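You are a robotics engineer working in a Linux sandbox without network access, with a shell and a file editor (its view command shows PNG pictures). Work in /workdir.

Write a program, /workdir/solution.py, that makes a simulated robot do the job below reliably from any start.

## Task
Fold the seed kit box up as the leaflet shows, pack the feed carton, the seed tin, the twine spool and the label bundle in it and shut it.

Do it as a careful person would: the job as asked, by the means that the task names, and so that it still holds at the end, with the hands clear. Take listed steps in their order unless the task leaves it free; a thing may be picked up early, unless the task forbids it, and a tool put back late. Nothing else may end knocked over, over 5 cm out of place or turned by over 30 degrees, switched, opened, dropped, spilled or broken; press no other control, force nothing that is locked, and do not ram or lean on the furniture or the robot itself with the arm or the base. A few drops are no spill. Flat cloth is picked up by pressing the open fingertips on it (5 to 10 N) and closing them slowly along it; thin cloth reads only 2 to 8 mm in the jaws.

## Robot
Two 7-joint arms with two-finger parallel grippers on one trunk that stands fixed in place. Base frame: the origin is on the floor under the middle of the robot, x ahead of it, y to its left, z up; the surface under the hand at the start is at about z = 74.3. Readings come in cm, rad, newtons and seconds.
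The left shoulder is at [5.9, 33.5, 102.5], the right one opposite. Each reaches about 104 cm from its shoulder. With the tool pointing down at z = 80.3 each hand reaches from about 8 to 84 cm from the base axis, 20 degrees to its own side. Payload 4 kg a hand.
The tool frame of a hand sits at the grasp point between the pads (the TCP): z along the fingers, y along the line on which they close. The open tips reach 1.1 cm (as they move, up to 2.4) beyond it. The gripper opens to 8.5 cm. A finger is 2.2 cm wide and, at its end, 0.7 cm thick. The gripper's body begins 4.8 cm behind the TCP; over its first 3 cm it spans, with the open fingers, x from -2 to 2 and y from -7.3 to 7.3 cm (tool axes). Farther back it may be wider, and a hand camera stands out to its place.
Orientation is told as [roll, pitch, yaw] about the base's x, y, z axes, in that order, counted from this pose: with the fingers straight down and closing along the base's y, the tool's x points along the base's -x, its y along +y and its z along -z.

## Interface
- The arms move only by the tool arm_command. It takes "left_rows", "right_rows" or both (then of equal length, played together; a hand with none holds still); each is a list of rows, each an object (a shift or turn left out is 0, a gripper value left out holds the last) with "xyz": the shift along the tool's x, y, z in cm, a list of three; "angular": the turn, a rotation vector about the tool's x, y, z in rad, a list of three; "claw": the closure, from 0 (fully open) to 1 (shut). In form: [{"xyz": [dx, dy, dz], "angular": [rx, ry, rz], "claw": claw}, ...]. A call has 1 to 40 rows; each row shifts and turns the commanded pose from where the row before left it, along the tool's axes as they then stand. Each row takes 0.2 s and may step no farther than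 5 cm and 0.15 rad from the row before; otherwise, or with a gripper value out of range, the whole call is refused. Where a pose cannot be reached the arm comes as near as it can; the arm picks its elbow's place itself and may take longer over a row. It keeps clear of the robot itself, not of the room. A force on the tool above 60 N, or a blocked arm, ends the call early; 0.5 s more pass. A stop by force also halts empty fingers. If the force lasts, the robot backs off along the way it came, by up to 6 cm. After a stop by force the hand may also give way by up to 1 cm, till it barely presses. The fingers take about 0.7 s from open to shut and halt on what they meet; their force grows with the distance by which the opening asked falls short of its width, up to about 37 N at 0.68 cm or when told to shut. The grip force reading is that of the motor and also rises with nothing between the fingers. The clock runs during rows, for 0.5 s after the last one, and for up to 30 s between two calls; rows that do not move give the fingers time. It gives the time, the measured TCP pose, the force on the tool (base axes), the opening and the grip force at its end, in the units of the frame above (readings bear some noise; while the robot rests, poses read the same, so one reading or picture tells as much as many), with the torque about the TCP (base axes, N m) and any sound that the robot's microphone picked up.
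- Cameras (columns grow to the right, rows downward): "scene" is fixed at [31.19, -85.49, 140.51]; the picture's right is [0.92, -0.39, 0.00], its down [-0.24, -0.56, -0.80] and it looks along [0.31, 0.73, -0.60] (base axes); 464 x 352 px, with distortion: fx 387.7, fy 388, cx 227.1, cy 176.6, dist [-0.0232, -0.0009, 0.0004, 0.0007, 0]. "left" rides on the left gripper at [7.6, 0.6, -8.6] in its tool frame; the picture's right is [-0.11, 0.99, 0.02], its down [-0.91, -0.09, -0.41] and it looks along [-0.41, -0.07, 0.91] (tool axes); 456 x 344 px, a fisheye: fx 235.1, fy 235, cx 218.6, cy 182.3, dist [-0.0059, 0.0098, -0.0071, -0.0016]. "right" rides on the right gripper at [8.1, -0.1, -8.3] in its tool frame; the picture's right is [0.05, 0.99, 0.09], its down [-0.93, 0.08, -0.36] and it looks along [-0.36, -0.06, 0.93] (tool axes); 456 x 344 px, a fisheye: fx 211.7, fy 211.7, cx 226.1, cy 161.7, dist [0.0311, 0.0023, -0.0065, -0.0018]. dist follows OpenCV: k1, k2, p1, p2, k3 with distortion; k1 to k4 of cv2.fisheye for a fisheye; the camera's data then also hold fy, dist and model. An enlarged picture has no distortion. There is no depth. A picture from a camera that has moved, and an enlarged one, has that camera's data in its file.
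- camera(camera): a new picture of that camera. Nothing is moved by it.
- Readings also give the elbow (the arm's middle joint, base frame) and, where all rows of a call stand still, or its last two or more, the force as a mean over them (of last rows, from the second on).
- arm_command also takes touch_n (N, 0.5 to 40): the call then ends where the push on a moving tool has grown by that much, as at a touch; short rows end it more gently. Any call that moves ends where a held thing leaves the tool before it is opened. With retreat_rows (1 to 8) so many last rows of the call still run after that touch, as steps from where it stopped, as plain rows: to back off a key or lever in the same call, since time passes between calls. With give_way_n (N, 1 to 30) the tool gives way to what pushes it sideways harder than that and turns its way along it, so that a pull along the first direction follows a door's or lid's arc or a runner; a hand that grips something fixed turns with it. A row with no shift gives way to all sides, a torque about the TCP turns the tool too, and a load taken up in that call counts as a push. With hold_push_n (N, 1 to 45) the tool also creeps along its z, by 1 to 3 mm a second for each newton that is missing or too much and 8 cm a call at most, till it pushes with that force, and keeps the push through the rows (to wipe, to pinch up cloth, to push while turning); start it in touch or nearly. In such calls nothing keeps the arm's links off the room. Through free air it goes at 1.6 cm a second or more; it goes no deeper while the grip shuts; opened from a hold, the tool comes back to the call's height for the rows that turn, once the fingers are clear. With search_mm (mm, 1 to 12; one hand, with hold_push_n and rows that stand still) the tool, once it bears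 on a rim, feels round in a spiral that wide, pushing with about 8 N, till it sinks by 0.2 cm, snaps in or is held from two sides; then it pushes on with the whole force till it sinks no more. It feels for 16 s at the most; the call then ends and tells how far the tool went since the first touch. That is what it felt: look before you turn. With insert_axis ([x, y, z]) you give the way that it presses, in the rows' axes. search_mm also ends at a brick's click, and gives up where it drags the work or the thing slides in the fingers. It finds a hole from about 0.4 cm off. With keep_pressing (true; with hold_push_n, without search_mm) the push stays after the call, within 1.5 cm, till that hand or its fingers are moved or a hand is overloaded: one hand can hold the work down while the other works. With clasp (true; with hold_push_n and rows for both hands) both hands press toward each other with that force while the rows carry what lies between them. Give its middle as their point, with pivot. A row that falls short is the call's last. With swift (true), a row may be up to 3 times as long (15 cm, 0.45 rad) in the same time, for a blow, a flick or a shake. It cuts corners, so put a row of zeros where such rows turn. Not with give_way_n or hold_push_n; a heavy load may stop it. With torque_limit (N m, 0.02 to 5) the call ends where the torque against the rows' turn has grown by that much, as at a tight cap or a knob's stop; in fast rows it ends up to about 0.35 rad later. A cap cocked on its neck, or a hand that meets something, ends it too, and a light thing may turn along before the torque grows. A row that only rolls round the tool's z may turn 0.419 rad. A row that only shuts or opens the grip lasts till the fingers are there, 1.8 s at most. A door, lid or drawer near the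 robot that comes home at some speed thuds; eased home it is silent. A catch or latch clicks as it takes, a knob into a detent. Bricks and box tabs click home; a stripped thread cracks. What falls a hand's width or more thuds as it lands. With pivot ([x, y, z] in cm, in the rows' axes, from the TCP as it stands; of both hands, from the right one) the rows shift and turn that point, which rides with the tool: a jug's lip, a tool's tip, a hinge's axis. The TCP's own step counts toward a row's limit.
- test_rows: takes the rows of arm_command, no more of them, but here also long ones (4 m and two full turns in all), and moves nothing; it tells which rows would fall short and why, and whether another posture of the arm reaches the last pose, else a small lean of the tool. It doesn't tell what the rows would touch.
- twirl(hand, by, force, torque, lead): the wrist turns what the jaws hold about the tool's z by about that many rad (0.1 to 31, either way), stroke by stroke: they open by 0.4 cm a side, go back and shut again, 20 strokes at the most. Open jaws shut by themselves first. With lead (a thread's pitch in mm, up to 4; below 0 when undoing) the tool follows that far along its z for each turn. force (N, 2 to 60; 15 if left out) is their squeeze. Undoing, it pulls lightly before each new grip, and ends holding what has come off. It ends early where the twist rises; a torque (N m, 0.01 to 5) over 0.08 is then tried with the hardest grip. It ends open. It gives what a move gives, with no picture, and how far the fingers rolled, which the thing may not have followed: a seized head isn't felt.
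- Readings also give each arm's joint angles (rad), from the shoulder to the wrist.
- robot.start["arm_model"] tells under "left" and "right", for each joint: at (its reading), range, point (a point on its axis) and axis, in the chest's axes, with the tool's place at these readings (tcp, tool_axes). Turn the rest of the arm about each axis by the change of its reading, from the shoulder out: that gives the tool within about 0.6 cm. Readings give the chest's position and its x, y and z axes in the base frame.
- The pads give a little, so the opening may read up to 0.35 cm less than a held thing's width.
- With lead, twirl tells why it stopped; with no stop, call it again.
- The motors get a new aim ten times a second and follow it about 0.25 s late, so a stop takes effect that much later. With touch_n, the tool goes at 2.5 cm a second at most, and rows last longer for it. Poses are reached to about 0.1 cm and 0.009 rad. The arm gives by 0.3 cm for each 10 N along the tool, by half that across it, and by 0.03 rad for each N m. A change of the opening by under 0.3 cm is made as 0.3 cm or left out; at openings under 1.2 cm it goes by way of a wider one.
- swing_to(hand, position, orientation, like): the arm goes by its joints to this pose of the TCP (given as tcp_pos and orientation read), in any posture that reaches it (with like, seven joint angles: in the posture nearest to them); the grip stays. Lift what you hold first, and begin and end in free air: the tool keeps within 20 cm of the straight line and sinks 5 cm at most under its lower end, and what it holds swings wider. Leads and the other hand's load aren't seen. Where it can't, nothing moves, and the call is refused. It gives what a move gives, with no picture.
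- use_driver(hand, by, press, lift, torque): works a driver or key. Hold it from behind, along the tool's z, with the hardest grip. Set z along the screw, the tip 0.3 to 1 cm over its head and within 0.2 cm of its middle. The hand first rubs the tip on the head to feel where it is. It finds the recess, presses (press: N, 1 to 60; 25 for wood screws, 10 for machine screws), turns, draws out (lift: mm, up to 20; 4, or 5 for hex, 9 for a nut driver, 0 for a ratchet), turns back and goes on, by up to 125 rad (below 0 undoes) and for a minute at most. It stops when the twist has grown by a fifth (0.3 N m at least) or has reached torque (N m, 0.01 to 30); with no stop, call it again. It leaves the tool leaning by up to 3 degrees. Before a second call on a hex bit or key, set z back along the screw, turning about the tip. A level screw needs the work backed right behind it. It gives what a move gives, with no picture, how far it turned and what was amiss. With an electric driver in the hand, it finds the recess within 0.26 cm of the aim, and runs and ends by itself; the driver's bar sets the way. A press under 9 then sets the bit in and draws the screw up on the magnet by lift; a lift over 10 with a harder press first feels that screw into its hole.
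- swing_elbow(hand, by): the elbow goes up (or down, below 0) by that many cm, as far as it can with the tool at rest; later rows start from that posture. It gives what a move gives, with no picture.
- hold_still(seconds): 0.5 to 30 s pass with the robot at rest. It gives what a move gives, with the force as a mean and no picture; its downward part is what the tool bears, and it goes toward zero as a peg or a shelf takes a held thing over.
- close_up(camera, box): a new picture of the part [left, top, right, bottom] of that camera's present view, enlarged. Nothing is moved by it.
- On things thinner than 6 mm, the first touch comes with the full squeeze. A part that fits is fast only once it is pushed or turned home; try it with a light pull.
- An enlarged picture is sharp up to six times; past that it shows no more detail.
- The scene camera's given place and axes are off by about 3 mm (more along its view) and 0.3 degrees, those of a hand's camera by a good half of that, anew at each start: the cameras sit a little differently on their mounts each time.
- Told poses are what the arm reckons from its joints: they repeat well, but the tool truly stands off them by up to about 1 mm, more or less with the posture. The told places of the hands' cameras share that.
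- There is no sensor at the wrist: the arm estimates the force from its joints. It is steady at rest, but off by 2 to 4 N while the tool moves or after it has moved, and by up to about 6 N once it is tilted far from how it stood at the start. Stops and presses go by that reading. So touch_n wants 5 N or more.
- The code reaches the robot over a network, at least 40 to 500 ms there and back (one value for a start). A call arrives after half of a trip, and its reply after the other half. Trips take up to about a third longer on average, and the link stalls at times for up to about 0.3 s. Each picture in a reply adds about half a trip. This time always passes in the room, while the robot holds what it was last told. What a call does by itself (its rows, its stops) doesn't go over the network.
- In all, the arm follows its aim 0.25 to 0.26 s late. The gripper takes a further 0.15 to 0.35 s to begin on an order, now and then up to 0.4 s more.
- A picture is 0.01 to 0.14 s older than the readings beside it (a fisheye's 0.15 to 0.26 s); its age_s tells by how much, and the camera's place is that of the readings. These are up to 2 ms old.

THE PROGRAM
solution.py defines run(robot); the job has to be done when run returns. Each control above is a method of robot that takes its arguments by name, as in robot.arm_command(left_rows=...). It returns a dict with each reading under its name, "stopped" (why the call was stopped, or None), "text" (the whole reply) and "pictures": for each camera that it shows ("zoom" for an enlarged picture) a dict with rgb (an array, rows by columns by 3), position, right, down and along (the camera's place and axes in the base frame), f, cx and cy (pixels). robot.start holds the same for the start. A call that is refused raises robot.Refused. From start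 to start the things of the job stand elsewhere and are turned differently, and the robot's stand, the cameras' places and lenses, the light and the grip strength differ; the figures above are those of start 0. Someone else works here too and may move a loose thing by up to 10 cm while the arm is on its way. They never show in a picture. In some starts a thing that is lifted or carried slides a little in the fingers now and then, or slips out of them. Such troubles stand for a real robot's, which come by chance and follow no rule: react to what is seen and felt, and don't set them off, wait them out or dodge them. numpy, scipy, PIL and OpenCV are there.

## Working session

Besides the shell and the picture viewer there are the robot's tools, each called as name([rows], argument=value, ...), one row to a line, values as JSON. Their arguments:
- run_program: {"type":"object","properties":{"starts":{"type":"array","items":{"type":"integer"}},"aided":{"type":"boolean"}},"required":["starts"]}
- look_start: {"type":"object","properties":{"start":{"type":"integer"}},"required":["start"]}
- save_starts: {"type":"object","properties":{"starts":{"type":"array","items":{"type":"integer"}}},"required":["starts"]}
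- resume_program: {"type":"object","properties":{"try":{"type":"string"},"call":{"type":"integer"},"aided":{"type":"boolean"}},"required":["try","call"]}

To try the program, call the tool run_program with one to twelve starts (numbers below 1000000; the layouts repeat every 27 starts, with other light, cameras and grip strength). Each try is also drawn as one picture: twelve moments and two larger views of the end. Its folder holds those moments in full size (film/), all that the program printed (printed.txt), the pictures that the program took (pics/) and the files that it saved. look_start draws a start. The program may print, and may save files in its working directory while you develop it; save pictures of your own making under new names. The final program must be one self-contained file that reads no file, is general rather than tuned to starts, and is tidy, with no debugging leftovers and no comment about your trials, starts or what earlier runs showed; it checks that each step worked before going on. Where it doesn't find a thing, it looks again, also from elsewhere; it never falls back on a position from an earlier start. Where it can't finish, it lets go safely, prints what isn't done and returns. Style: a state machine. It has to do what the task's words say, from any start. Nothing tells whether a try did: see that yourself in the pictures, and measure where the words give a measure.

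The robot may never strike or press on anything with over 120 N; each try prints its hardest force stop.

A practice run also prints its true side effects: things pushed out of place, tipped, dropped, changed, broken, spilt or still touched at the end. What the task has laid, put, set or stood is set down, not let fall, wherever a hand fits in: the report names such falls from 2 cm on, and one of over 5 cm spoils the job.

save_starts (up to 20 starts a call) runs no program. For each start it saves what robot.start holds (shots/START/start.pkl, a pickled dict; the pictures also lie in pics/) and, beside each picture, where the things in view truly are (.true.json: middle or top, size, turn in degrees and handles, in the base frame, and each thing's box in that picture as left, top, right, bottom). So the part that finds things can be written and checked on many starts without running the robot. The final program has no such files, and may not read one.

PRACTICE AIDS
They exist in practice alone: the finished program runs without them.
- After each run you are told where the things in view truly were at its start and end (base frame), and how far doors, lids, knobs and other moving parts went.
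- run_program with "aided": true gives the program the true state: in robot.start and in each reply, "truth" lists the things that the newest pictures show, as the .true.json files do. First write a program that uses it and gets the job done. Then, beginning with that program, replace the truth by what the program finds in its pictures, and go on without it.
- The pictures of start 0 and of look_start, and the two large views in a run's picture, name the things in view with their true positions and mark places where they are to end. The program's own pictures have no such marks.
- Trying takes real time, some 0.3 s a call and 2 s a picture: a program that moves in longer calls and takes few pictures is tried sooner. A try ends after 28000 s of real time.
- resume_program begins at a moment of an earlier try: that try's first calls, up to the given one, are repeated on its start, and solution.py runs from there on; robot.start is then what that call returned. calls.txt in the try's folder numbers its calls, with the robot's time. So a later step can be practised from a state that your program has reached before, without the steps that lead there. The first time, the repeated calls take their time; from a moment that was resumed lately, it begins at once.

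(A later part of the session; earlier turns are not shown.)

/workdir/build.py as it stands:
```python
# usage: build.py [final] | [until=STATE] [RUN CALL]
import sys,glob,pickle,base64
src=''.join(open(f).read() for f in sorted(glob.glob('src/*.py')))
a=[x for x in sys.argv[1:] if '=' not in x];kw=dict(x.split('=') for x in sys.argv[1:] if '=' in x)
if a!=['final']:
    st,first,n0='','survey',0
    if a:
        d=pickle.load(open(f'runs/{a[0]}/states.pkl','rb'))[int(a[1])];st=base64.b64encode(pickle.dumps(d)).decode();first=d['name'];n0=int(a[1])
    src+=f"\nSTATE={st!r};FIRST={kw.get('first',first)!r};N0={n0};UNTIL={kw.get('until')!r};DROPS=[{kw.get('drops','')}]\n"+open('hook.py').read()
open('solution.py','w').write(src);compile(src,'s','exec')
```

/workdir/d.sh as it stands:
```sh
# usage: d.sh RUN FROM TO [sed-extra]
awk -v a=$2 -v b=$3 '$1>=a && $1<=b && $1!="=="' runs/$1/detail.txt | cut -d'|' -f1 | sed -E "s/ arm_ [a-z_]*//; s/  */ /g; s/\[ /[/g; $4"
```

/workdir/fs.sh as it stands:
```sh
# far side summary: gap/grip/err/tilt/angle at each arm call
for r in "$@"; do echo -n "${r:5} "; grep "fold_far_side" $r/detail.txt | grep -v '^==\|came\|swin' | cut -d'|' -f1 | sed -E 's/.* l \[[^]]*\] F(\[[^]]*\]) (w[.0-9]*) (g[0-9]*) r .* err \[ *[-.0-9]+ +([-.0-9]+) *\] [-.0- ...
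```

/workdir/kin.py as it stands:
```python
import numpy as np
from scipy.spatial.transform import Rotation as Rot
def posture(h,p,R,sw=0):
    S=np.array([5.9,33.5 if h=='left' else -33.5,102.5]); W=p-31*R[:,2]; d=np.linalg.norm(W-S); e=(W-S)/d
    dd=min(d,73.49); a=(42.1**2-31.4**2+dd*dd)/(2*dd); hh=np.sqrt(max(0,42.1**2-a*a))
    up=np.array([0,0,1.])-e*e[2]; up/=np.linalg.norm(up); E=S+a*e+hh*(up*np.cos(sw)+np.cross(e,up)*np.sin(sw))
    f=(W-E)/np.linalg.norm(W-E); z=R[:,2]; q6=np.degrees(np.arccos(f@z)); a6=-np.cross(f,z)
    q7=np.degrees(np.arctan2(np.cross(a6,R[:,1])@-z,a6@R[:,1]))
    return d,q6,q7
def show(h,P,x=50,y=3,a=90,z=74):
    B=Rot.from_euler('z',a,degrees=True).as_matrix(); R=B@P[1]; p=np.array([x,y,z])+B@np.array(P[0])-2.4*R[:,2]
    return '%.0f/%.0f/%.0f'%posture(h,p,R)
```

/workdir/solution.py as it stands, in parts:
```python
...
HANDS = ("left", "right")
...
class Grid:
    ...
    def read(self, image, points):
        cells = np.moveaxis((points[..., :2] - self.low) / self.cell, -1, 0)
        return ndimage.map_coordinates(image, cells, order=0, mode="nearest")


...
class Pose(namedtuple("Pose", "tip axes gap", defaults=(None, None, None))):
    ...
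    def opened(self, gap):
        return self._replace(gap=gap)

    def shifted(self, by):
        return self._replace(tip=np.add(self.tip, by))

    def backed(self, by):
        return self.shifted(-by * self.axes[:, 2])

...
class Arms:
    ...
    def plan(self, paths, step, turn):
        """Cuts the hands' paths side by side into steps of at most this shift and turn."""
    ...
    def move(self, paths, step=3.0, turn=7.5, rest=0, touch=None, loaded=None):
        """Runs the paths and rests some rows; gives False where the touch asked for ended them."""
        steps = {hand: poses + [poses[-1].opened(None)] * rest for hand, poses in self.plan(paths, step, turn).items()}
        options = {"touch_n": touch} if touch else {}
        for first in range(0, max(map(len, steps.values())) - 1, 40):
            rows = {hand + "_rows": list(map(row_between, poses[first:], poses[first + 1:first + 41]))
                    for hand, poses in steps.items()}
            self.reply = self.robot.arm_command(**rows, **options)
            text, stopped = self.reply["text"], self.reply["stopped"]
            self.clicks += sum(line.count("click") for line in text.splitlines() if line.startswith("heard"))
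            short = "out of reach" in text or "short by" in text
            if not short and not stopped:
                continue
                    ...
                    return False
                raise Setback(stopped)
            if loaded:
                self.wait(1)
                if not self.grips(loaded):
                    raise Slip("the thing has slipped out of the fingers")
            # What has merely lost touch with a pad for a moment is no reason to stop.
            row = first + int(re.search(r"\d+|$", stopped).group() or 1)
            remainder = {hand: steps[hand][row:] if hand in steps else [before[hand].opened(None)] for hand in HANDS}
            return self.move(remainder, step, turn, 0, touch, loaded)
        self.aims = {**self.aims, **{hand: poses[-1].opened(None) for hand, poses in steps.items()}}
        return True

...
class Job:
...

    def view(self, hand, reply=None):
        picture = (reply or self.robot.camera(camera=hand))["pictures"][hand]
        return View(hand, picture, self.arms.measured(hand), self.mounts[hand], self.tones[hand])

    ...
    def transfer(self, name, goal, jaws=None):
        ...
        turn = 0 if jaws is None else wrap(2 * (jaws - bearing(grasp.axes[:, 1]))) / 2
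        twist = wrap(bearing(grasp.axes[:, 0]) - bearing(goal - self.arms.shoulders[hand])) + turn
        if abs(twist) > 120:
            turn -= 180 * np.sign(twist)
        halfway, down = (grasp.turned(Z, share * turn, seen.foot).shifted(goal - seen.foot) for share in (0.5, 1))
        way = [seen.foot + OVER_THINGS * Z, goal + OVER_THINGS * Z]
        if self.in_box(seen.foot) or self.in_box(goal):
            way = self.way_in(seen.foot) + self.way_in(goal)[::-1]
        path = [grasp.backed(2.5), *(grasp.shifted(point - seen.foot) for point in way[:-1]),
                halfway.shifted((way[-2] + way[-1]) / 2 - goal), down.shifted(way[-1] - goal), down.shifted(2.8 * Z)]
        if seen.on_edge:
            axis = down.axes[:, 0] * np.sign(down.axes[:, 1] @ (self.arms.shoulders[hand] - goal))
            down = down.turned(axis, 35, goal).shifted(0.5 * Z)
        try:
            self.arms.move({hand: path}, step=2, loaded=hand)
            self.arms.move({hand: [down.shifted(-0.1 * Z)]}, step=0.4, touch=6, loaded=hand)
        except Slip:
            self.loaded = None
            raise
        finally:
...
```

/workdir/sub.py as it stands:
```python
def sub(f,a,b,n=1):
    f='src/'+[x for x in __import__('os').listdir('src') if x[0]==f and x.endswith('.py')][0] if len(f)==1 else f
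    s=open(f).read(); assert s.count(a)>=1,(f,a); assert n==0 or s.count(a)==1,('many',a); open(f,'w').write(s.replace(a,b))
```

run_program(starts=[32,46,8,12], aided=true)

```text
start 32: the program ran to its end; ended at 155 s after 64 calls; force stops 0; side effects: none; picture: runs/060_start32/film.png
truly, at the start (base frame, cm): seed kit box middle [41.1, 0.3, 74.9], turned 166.0 degrees; feed carton middle [62.7, -40.6, 75.9], turned 142.0 degrees; seed kit box inside top [41.0, 0.2, 75.1], turned 166.0 degrees; seed tin middle [67.9, 22.8, 75.8], turned 131.0 degrees; twine spool middle [44.6, 38.9, 75.8], turned 125.0 degrees; label bundle middle [44.1, -34.9, 75.6], turned 47.0 degrees; seed kit box inner wall middle [45.1, 16.6, 74.9], turned to -0.0 degrees (shut 90.0, open 0.0); seed kit box wall top middle [44.4, 13.7, 74.9], turned to -0.0 degrees (shut 90.0, open 0.0); seed kit box front wall middle [43.7, 10.8, 74.9], turned to -0.0 degrees (shut 90.0, open 0.0); seed kit box left front ear middle [55.6, 7.8, 74.9], turned to -0.0 degrees (shut 90.0, open 0.0); seed kit box lid middle [36.0, -20.2, 74.9], turned to 0.0 degrees (shut 90.0, open 0.0); seed kit box left lid wing middle [46.9, -23.2, 74.9], turned to 0.0 degrees (shut 90.0, open 0.0); seed kit box back wall middle [38.5, -10.2, 74.9], turned to -0.0 degrees (shut 90.0, open 0.0); seed kit box left back ear middle [50.5, -13.1, 74.9], turned to 0.0 degrees (shut 90.0, open 0.0); seed kit box right front ear middle [31.7, 13.7, 74.9], turned to -0.0 degrees (shut 90.0, open 0.0); seed kit box lid flap middle [33.7, -29.7, 74.9], turned to 0.0 degrees (shut 90.0, open 0.0)
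truly, at the end (base frame, cm): seed kit box middle [49.1, 3.0, 75.0], turned -180.0 degrees; feed carton middle [62.7, -40.6, 75.9], turned 142.0 degrees; seed kit box inside top [49.1, 2.8, 75.1], turned -180.0 degrees; seed tin middle [67.9, 22.8, 75.8], turned 131.0 degrees; twine spool middle [44.6, 38.9, 75.8], turned 125.0 degrees; label bundle middle [48.1, -39.2, 75.6], turned 47.0 degrees; seed kit box left front ear middle [59.1, 13.7, 77.6], turned to -2.9 degrees (shut 90.0, open 0.0); seed kit box front wall middle [49.1, 13.8, 75.0], turned to 0.3 degrees (shut 90.0, open 0.0); seed kit box wall top middle [49.1, 16.8, 75.0], turned to 0.0 degrees (shut 90.0, open 0.0); seed kit box left side middle [59.0, 3.0, 77.6], turned to 85.2 degrees (shut 90.0, open 0.0); seed kit box inner wall middle [49.1, 19.7, 75.0], turned to 0.0 degrees (shut 90.0, open 0.0); seed kit box lid middle [49.1, -18.1, 74.9], turned to 0.1 degrees (shut 90.0, open 0.0); seed kit box right front ear middle [36.8, 13.7, 75.0], turned to 0.2 degrees (shut 90.0, open 0.0); seed kit box lid flap middle [49.1, -28.0, 75.0], turned to 0.0 degrees (shut 90.0, open 0.0); seed kit box left back ear middle [59.2, -7.8, 77.6], turned to -3.8 degrees (shut 90.0, open 0.0); seed kit box right lid wing middle [37.8, -18.5, 75.0], turned to 0.5 degrees (shut 90.0, open 0.0)
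truly, parts that move: seed kit box inner wall turns from 90 (shut) to 0 (open) degrees: -0 at the start, -0 to -0 on the way, 0 at the end; seed kit box wall top turns from 90 (shut) to 0 (open) degrees: -0 at the start, -0 to -0 on the way, 0 at the end; seed kit box front wall turns from 90 (shut) to 0 (open) degrees: -0 at the start, -0 to 0.3 on the way, 0.3 at the end; seed kit box left front ear turns from 90 (shut) to 0 (open) degrees: -0 at the start, -15.3 to -0 on the way, -2.9 at the end; seed kit box lid turns from 90 (shut) to 0 (open) degrees: 0 at the start, 0 to 0.1 on the way, 0.1 at the end; seed kit box left lid wing turns from 90 (shut) to 0 (open) degrees: 0 at the start, 0 to 0 on the way, 0 at the end; seed kit box back wall turns from 90 (shut) to 0 (open) degrees: -0 at the start, -0.5 to 0.1 on the way, -0.1 at the end; seed kit box left back ear turns from 90 (shut) to 0 (open) degrees: 0 at the start, -16 to 0 on the way, -3.8 at the end
box [48.9   2.99 74.82] 90.0201877058345 edge [-0.08 25.3 ] feed c [-43.6 -13.8   1.1] seed t [ 19.8 -19.    1. ] twine  [35.9  4.3  1. ] label  [-42.2   0.8   0.8]

start 46: the program ran to its end; ended at 185 s after 64 calls; force stops 0; side effects: none; picture: runs/060_start46/film.png
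truly, at the start (base frame, cm): seed kit box middle [44.9, 9.8, 74.3], turned -158.0 degrees; feed carton middle [71.5, -19.7, 75.2], turned -141.0 degrees; seed kit box inside top [44.9, 9.6, 74.4], turned -158.0 degrees; seed tin middle [50.9, 39.5, 75.1], turned 141.0 degrees; twine spool middle [68.6, 36.3, 75.1], turned -26.0 degrees; label bundle middle [48.1, -35.1, 75.0], turned -97.0 degrees; seed kit box left front ear middle [52.3, 24.4, 74.3], turned to -0.0 degrees (shut 90.0, open 0.0); seed kit box lid flap middle [56.4, -18.9, 74.3], turned to 0.0 degrees (shut 90.0, open 0.0); seed kit box lid middle [52.8, -9.8, 74.3], turned to 0.0 degrees (shut 90.0, open 0.0); seed kit box right lid wing middle [42.5, -14.3, 74.3], turned to 0.0 degrees (shut 90.0, open 0.0); seed kit box inner wall middle [38.6, 25.3, 74.3], turned to -0.0 degrees (shut 90.0, open 0.0); seed kit box wall top middle [39.7, 22.6, 74.3], turned to -0.0 degrees (shut 90.0, open 0.0); red coleus nursery pot middle [58.5, 58.0, 80.2], turned 102.0 degrees; seed kit box front wall middle [40.8, 19.8, 74.3], turned to -0.0 degrees (shut 90.0, open 0.0); seed kit box left lid wing middle [63.3, -5.9, 74.3], turned to 0.0 degrees (shut 90.0, open 0.0); seed kit box back wall middle [48.9, -0.3, 74.3], turned to -0.0 degrees (shut 90.0, open 0.0)
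truly, at the end (base frame, cm): seed kit box middle [49.0, 3.1, 74.3], turned -180.0 degrees; feed carton middle [71.5, -19.7, 75.2], turned -141.0 degrees; seed kit box inside top [49.0, 2.9, 74.4], turned -180.0 degrees; seed tin middle [50.9, 39.5, 75.1], turned 141.0 degrees; twine spool middle [68.6, 36.3, 75.1], turned -26.0 degrees; label bundle middle [48.4, -39.2, 75.0], turned -97.0 degrees; seed kit box left front ear middle [59.3, 13.8, 76.9], turned to -8.4 degrees (shut 90.0, open 0.0); seed kit box front wall middle [49.0, 13.9, 74.3], turned to 0.0 degrees (shut 90.0, open 0.0); seed kit box wall top middle [49.0, 16.9, 74.3], turned to 0.1 degrees (shut 90.0, open 0.0); seed kit box left side middle [58.9, 3.1, 76.9], turned to 85.4 degrees (shut 90.0, open 0.0); seed kit box inner wall middle [49.0, 19.8, 74.3], turned to 0.0 degrees (shut 90.0, open 0.0); seed kit box lid middle [49.1, -18.1, 74.3], turned to -0.0 degrees (shut 90.0, open 0.0); seed kit box right front ear middle [36.7, 13.8, 74.3], turned to 0.1 degrees (shut 90.0, open 0.0); seed kit box lid flap middle [49.2, -27.9, 74.3], turned to 0.0 degrees (shut 90.0, open 0.0); seed kit box left back ear middle [59.4, -7.6, 76.9], turned to -8.6 degrees (shut 90.0, open 0.0); seed kit box back wall middle [49.1, -7.8, 74.3], turned to 0.0 degrees (shut 90.0, open 0.0)
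truly, parts that move: seed kit box left front ear turns from 90 (shut) to 0 (open) degrees: -0 at the start, -20.3 to -0 on the way, -8.4 at the end; seed kit box lid flap turns from 90 (shut) to 0 (open) degrees: 0 at the start, 0 to 0 on the way, 0 at the end; seed kit box lid turns from 90 (shut) to 0 (open) degrees: 0 at the start, 0 to 0 on the way, -0 at the end; seed kit box right lid wing turns from 90 (shut) to 0 (open) degrees: 0 at the start, 0 to 0.2 on the way, 0.2 at the end; seed kit box inner wall turns from 90 (shut) to 0 (open) degrees: -0 at the start, -0 to -0 on the way, 0 at the end; seed kit box wall top turns from 90 (shut) to 0 (open) degrees: -0 at the start, -0 to 0.1 on the way, 0.1 at the end; seed kit box front wall turns from 90 (shut) to 0 (open) degrees: -0 at the start, -0 to 0.1 on the way, 0 at the end; seed kit box left lid wing turns from 90 (shut) to 0 (open) degrees: 0 at the start, 0 to 0 on the way, 0 at the end
box [49.    3.02 74.14] 90.32651907742292 edge [-0.02 31.2 ] feed c [-22.9 -22.4   1.1] seed t [36.5 -2.1  1. ] twine  [ 33.2 -19.8   1. ] label  [-42.2   0.8   0.9]

start 8: the program ran to its end; ended at 209 s after 86 calls; force stops 0; side effects: none; picture: runs/060_start8/film.png
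truly, at the start (base frame, cm): seed kit box middle [47.1, -4.7, 73.9], turned 161.0 degrees; feed carton middle [65.8, -20.2, 74.8], turned -101.0 degrees; seed kit box inside top [47.1, -4.9, 74.1], turned 161.0 degrees; seed tin middle [39.6, 27.4, 74.7], turned 150.0 degrees; twine spool middle [57.0, 16.6, 74.8], turned -100.0 degrees; label bundle middle [42.3, -47.8, 74.6], turned -116.0 degrees; seed kit box inner wall middle [52.7, 11.1, 73.9], turned to -0.0 degrees (shut 90.0, open 0.0); seed kit box wall top middle [51.7, 8.4, 73.9], turned to -0.0 degrees (shut 90.0, open 0.0); seed kit box front wall middle [50.7, 5.5, 73.9], turned to -0.0 degrees (shut 90.0, open 0.0); seed kit box right front ear middle [39.1, 9.5, 73.9], turned to -0.0 degrees (shut 90.0, open 0.0); seed kit box left lid wing middle [50.7, -28.7, 73.9], turned to 0.0 degrees (shut 90.0, open 0.0); seed kit box lid middle [40.2, -24.6, 73.9], turned to 0.0 degrees (shut 90.0, open 0.0); seed kit box left front ear middle [62.3, 1.4, 73.9], turned to -0.0 degrees (shut 90.0, open 0.0); seed kit box left back ear middle [55.2, -18.9, 73.9], turned to 0.0 degrees (shut 90.0, open 0.0); seed kit box back wall middle [43.6, -14.9, 73.9], turned to -0.0 degrees (shut 90.0, open 0.0); seed kit box lid flap middle [36.9, -33.9, 73.9], turned to 0.0 degrees (shut 90.0, open 0.0)
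truly, at the end (base frame, cm): seed kit box middle [49.0, 2.8, 74.0], turned -180.0 degrees; feed carton middle [64.5, -32.8, 74.8], turned -101.0 degrees; seed kit box inside top [49.0, 2.6, 74.1], turned -180.0 degrees; seed tin middle [39.6, 28.8, 74.7], turned 150.0 degrees; twine spool middle [64.0, 22.8, 74.8], turned -100.0 degrees; label bundle middle [42.3, -47.8, 74.6], turned -116.0 degrees; seed kit box left front ear middle [59.1, 13.5, 76.6], turned to -5.5 degrees (shut 90.0, open 0.0); seed kit box front wall middle [49.0, 13.6, 74.0], turned to 0.1 degrees (shut 90.0, open 0.0); seed kit box wall top middle [49.0, 16.6, 74.0], turned to -0.0 degrees (shut 90.0, open 0.0); seed kit box inner wall middle [49.0, 19.5, 74.0], turned to -0.0 degrees (shut 90.0, open 0.0); seed kit box left side middle [58.9, 2.8, 76.6], turned to 84.9 degrees (shut 90.0, open 0.0); seed kit box lid middle [49.0, -18.3, 73.9], turned to 0.1 degrees (shut 90.0, open 0.0); seed kit box right front ear middle [36.7, 13.5, 74.0], turned to 0.1 degrees (shut 90.0, open 0.0); seed kit box lid flap middle [49.0, -28.2, 73.9], turned to -0.0 degrees (shut 90.0, open 0.0); seed kit box left back ear middle [59.2, -8.0, 76.6], turned to -5.7 degrees (shut 90.0, open 0.0); seed kit box back wall middle [49.0, -8.0, 74.0], turned to -0.1 degrees (shut 90.0, open 0.0)
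truly, parts that move: seed kit box inner wall turns from 90 (shut) to 0 (open) degrees: -0 at the start, -0 to -0 on the way, -0 at the end; seed kit box wall top turns from 90 (shut) to 0 (open) degrees: -0 at the start, -0 to -0 on the way, -0 at the end; seed kit box front wall turns from 90 (shut) to 0 (open) degrees: -0 at the start, -0 to 0.1 on the way, 0.1 at the end; seed kit box right front ear turns from 90 (shut) to 0 (open) degrees: -0 at the start, -0 to 0.1 on the way, 0.1 at the end; seed kit box left lid wing turns from 90 (shut) to 0 (open) degrees: 0 at the start, 0 to 0 on the way, 0 at the end; seed kit box lid turns from 90 (shut) to 0 (open) degrees: 0 at the start, 0 to 0.1 on the way, 0.1 at the end; seed kit box left front ear turns from 90 (shut) to 0 (open) degrees: -0 at the start, -17.1 to -0 on the way, -5.5 at the end; seed kit box left back ear turns from 90 (shut) to 0 (open) degrees: 0 at the start, -17.3 to 0 on the way, -5.7 at the end
box [48.9   2.88 73.85] 90.03583621025616 edge [ 0.03 29.8 ] feed c [-35.7 -15.6   0.9] seed t [25.9  9.3  0.8] twine  [ 19.9 -15.1   0.9] label  [-50.7   6.6   0.7]

start 12: the program ran to its end; ended at 234 s after 92 calls; force stops 0; side effects: none; picture: runs/060_start12/film.png
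truly, at the start (base frame, cm): seed kit box middle [65.5, 4.6, 75.0], turned 165.0 degrees; feed carton middle [67.0, -35.1, 75.9], turned 129.0 degrees; seed kit box inside top [65.5, 4.4, 75.2], turned 165.0 degrees; seed tin middle [54.4, -35.3, 75.8], turned -40.0 degrees; twine spool middle [59.0, 31.4, 75.9], turned 104.0 degrees; label bundle middle [80.5, 28.4, 75.7], turned 45.0 degrees; seed kit box right lid wing middle [49.1, -13.3, 75.0], turned to 0.0 degrees (shut 90.0, open 0.0); seed kit box right front ear middle [56.4, 18.1, 75.0], turned to -0.0 degrees (shut 90.0, open 0.0); seed kit box lid middle [60.1, -15.9, 75.0], turned to 0.0 degrees (shut 90.0, open 0.0); seed kit box lid flap middle [57.5, -25.4, 75.0], turned to 0.0 degrees (shut 90.0, open 0.0); seed kit box right side middle [53.6, 7.7, 75.0], turned to 0.0 degrees (shut 90.0, open 0.0); seed kit box right back ear middle [50.9, -2.7, 75.0], turned to 0.0 degrees (shut 90.0, open 0.0); seed kit box back wall middle [62.7, -5.9, 75.0], turned to -0.0 degrees (shut 90.0, open 0.0); seed kit box wall top middle [69.1, 17.9, 75.0], turned to -0.0 degrees (shut 90.0, open 0.0); seed kit box left lid wing middle [70.8, -19.1, 75.0], turned to 0.0 degrees (shut 90.0, open 0.0); seed kit box front wall middle [68.3, 15.0, 75.0], turned to -0.0 degrees (shut 90.0, open 0.0)
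truly, at the end (base frame, cm): seed kit box middle [53.8, 2.9, 75.0], turned -180.0 degrees; feed carton middle [68.9, -36.4, 75.9], turned 129.0 degrees; seed kit box inside top [53.8, 2.7, 75.2], turned -180.0 degrees; seed tin middle [54.4, -35.3, 75.8], turned -40.0 degrees; twine spool middle [59.0, 31.4, 75.9], turned 104.0 degrees; label bundle middle [80.5, 28.4, 75.7], turned 45.0 degrees; seed kit box left front ear middle [64.1, 13.6, 77.6], turned to -8.5 degrees (shut 90.0, open 0.0); seed kit box front wall middle [53.8, 13.7, 75.0], turned to -0.0 degrees (shut 90.0, open 0.0); seed kit box wall top middle [53.7, 16.7, 75.0], turned to 0.2 degrees (shut 90.0, open 0.0); seed kit box inner wall middle [53.7, 19.6, 75.0], turned to 0.1 degrees (shut 90.0, open 0.0); seed kit box left side middle [63.7, 2.9, 77.7], turned to 85.2 degrees (shut 90.0, open 0.0); seed kit box lid middle [53.9, -18.3, 75.0], turned to -0.1 degrees (shut 90.0, open 0.0); seed kit box right front ear middle [41.5, 13.6, 75.0], turned to 0.1 degrees (shut 90.0, open 0.0); seed kit box lid flap middle [53.9, -28.1, 75.0], turned to 0.2 degrees (shut 90.0, open 0.0); seed kit box left back ear middle [64.1, -7.8, 77.6], turned to -8.7 degrees (shut 90.0, open 0.0); seed kit box back wall middle [53.8, -8.0, 75.0], turned to 0.1 degrees (shut 90.0, open 0.0)
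truly, parts that move: seed kit box right lid wing turns from 90 (shut) to 0 (open) degrees: 0 at the start, -3 to 0 on the way, -0.7 at the end; seed kit box right front ear turns from 90 (shut) to 0 (open) degrees: -0 at the start, -0 to 0.1 on the way, 0.1 at the end; seed kit box lid turns from 90 (shut) to 0 (open) degrees: 0 at the start, -0.2 to 0 on the way, -0.1 at the end; seed kit box lid flap turns from 90 (shut) to 0 (open) degrees: 0 at the start, 0 to 0.2 on the way, 0.2 at the end; seed kit box right side turns from 90 (shut) to 0 (open) degrees: 0 at the start, -7.2 to 0.5 on the way, 0.5 at the end; seed kit box right back ear turns from 90 (shut) to 0 (open) degrees: 0 at the start, -1.3 to 0 on the way, -1.3 at the end; seed kit box back wall turns from 90 (shut) to 0 (open) degrees: -0 at the start, -0 to 1 on the way, 0.1 at the end; seed kit box wall top turns from 90 (shut) to 0 (open) degrees: -0 at the start, -0 to 0.2 on the way, 0.2 at the end
32-46 slide err [ 0.02 -0.13] -0.1 t0 q0.69 Rw-1
Trying to draw the blank to the table's edge: the blank has not come along.
box [53.69  2.86 74.89] 90.15355664075396 edge [-0.02 43.3 ] feed c [-39.3 -15.1   1. ] seed t [-38.2  -0.6   0.9] twine  [28.5 -5.4  1. ] label  [ 25.5 -26.9   0.8]
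```

```bash
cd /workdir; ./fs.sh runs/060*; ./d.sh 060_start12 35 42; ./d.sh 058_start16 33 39
```

```text
060_start12 w8.48 v0.17 t14 ; w1.8 v0.27 t9 Ls23; w0.32 v-0.73 t4 Ls56; w0.32 v-0.03 t2 Ls88; w0.32 v0.15 t1 Ls145; w3.01 v-0.05 t0 Ls85; 
060_start32 w8.51 v0.11 t13 ; w1.89 v0.62 t11 Ls14; w0.35 v-0.4 t4 Ls53; w0.32 v0.01 t0 Ls88; w0.38 v-0.2 t0 Ls143; w3.01 v-0.1 t0 Ls85; 
060_start46 w8.53 v0.09 t11 ; w1.87 v0.69 t10 Ls15; w0.31 v-0.51 t5 Ls53; w0.31 v-0.02 t0 Ls89; w0.31 v-0.2 t0 Ls145; w2.99 v0. t0 Ls85; 
060_start8 w8.53 v0.32 t14 ; w1.85 v0.42 t10 Ls19; w0.31 v-0.58 t5 Ls53; w0.31 v0.02 t2 Ls88; w0.36 v0.1 t1 Ls144; w2.99 v-0. t0 Ls85; 
35:1098 l [-15.8 13.6 1. ] F[0 2 -1] w0.0 g35 r [-15.7 -13.5 0.6] F[3 1 0] w0.0 g36 err [0.04 -0.04] 0.1 t0 
36:1099 l [-15. 12.8 0.2] F[0 1 1] w0.0 g35 r [-15. -12.5 0. ] F[0 -2 5] w0.0 g35 err [0.04 -0.04] 0.1 t0 
37:1101 l [-15. 12.8 0.2] F[1 2 0] w0.0 g35 r [-14.9 -12.4 0. ] F[2 -2 5] w0.0 g35 err [0.96 -1.82] -6.1 t1 Rw-3 
38:1102 l [-12. 8.1 0.4] F[1 1 2] w0.0 g35 r [-14.9 -12.4 0. ] F[1 -2 5] w0.0 g35 err [0.97 -1.72] -6.1 t1 Rw-1 
39:1103 l [-15. 13.2 16.4] F[0 1 -2] w0.0 g35 r [-15. -12.9 15.9] F[0 0 -2] w0.0 g35 err [0.96 -1.82] -6.1 t0 Rw-1 
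40:1104 l [8.1 13.2 20.1] F[-1 1 0] w0.0 g35 r [-15. -13. 15.9] F[1 0 -2] w0.0 g35 err [0.96 -1.82] -6.1 t0 Rw-1 
41:1105 l [9. 0.1 22.1] F[0 2 -1] w8.51 g0 r [-22. 0.1 23.9] F[2 -1 1] w8.51 g0 err [0.96 -1.82] -6.1 t0 Rw-1 
33:1092 l [-15.6 -13.5 0.9] F[0 1 -1] w0.0 g36 r [-15.6 13.6 0.6] F[-2 1 0] w0.0 g36 err [-0.04 -0.12] -0.6 t0 
34:1093 l [-14.9 -12.3 0.1] F[0 0 4] w0.0 g36 r [-15.1 12.7 0. ] F[-5 6 6] w0.0 g35 err [-0.04 -0.12] -0.6 t0 
35:1095 l [-14.8 -12.4 0.4] F[-1 -3 7] w0.0 g35 r [-14.9 12.7 -0.2] F[-1 -2 0] w0.0 g35 err [0.05 -3.73] -1.9 t0 
36:1096 l [-14.8 -12.4 0.4] F[-1 -2 6] w0.0 g35 r [-12. 8. 0.3] F[-3 1 10] w0.0 g34 err [0.05 -3.73] -1.9 t0 
37:1097 l [-15. -13. 16.3] F[0 2 0] w0.0 g35 r [-14.9 13. 16. ] F[-2 -1 -2] w0.0 g34 err [0.05 -3.73] -1.9 t0 
38:1098 l [8. -13.1 20.2] F[-2 3 3] w0.0 g35 r [-14.9 13. 16. ] F[-1 0 -2] w0.0 g36 err [0.05 -3.73] -1.9 t0 
39:1099 l [8.9 -0.1 22.2] F[1 3 0] w8.52 g0 r [-21.9 0. 24. ] F[0 1 -1] w8.52 g0 err [0.05 -3.73] -1.9 t0 
```

```bash
cd /workdir && python3 - <<'E'
import glob
fs=sorted(glob.glob('src/*.py'))
for f in fs:
    s=open(f).read().strip('\n')+'\n'
    open(f,'w').write(s+('\n\n' if f!=fs[-1] else ''))
E
python3 build.py final; python3 -m pyflakes solution.py 2>&1 | head -3; python3 - <<'E'
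import re,ast,collections
s=open('/workdir/solution.py').read()
print(len(s.splitlines()),[ (i+1,len(l)) for i,l in enumerate(s.splitlines()) if len(l)>116 or l!=l.rstrip()], s.count('\n\n\n\n'))
t=ast.parse(s);c=collections.Counter(re.findall(r'[A-Za-z_]\w*',s))
defs=[n.name for n in ast.walk(t) if isinstance(n,(ast.FunctionDef,ast.ClassDef))]+[n.id for n in ast.walk(t) if isinstance(n,ast.Name) and isinstance(n.ctx,ast.Store)]+[n.attr for n in ast.walk(t) if isinstance(n,ast.Attribute) and isinstance(n.ctx,ast.Store)]
print('unused',{d for d in defs if c[d]<2})
for f in ast.walk(t):
    if isinstance(f,ast.FunctionDef):
        loads={n.id for n in ast.walk(f) if isinstance(n,ast.Name) and isinstance(n.ctx,ast.Load)}
        un=[a.arg for a in f.args.args if a.arg not in loads]+[n.id for n in ast.walk(f) if isinstance(n,ast.Name) and isinstance(n.ctx,ast.Store) and n.id not in loads and n.id!='_']
        if un: print(f.name,un)
print(re.findall(r'view\(\w+(?:\.\w+)?, \w+\)',s))
E
grep -n "self.view(\|job.view(" solution.py | cut -c1-110
```

```text
python3.13: No module named pyflakes
1392 [(546, 119), (570, 117), (990, 117)] 0
unused set()
['view(self, stands)']
742:            views += [self.view(hand) for hand in HANDS]
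751:        self.views = [self.view(hand) for hand in HANDS]
931:            seen = self.items[name] = find_item(name, [self.view(hand)], self.box, foot)
957:        now = find_item(name, [self.view(hand)], self.box, seen.foot, False)
1034:    views = [job.view(hand) for hand in HANDS]
1052:    views += [job.view(hand) for hand in HANDS]
1355:    slanting = job.view(job.hand("back"))
```

```bash
cd /workdir && python3 - <<'E'
from sub import sub
sub('f','''    def view(self, hand, reply=None):
        picture = (reply or self.robot.camera(camera=hand))["pictures"][hand]''','''    def view(self, hand):
        picture = self.robot.camera(camera=hand)["pictures"][hand]''')
sub('d','''        steps = {hand: poses + [poses[-1].opened(None)] * rest for hand, poses in self.plan(paths, step, turn).items()}
''','''        steps = {hand: poses + [poses[-1].opened(None)] * rest
                 for hand, poses in self.plan(paths, step, turn).items()}
''')
sub('d','''            remainder = {hand: steps[hand][row:] if hand in steps else [before[hand].opened(None)] for hand in HANDS}
''','''            remainder = {hand: steps[hand][row:] if hand in steps else [before[hand].opened(None)]
                         for hand in HANDS}
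''')
sub('f','''        path = [grasp.backed(2.5), *(grasp.shifted(point - seen.foot) for point in way[:-1]),
                halfway.shifted((way[-2] + way[-1]) / 2 - goal), down.shifted(way[-1] - goal), down.shifted(2.8 * Z)]
''','''        path = [grasp.backed(2.5), *(grasp.shifted(point - seen.foot) for point in way[:-1]),
                halfway.shifted((way[-2] + way[-1]) / 2 - goal),
                down.shifted(way[-1] - goal), down.shifted(2.8 * Z)]
''')
E
python3 dry.py 0 7 | cut -c1-200; python3 build.py final; mkdir -p bak/061; cp src/*.py bak/061/; cp solution.py bak/061/solution_final.py; tail -5 solution.py
```

```text
0 seed [57. 21.]>[64. 24.] |
7 twine[49. 35.]>[49. 36.] label[67. 27.]>[70. 29.] |
                states = list(ACTIONS)
                print("Not done:", "; ".join(left.value for left in states[states.index(state):]))
                print("Not packed:", ", ".join(name for name in KINDS if name not in job.packed) or "nothing")
                return
    print("The box is folded, packed and shut.")
```

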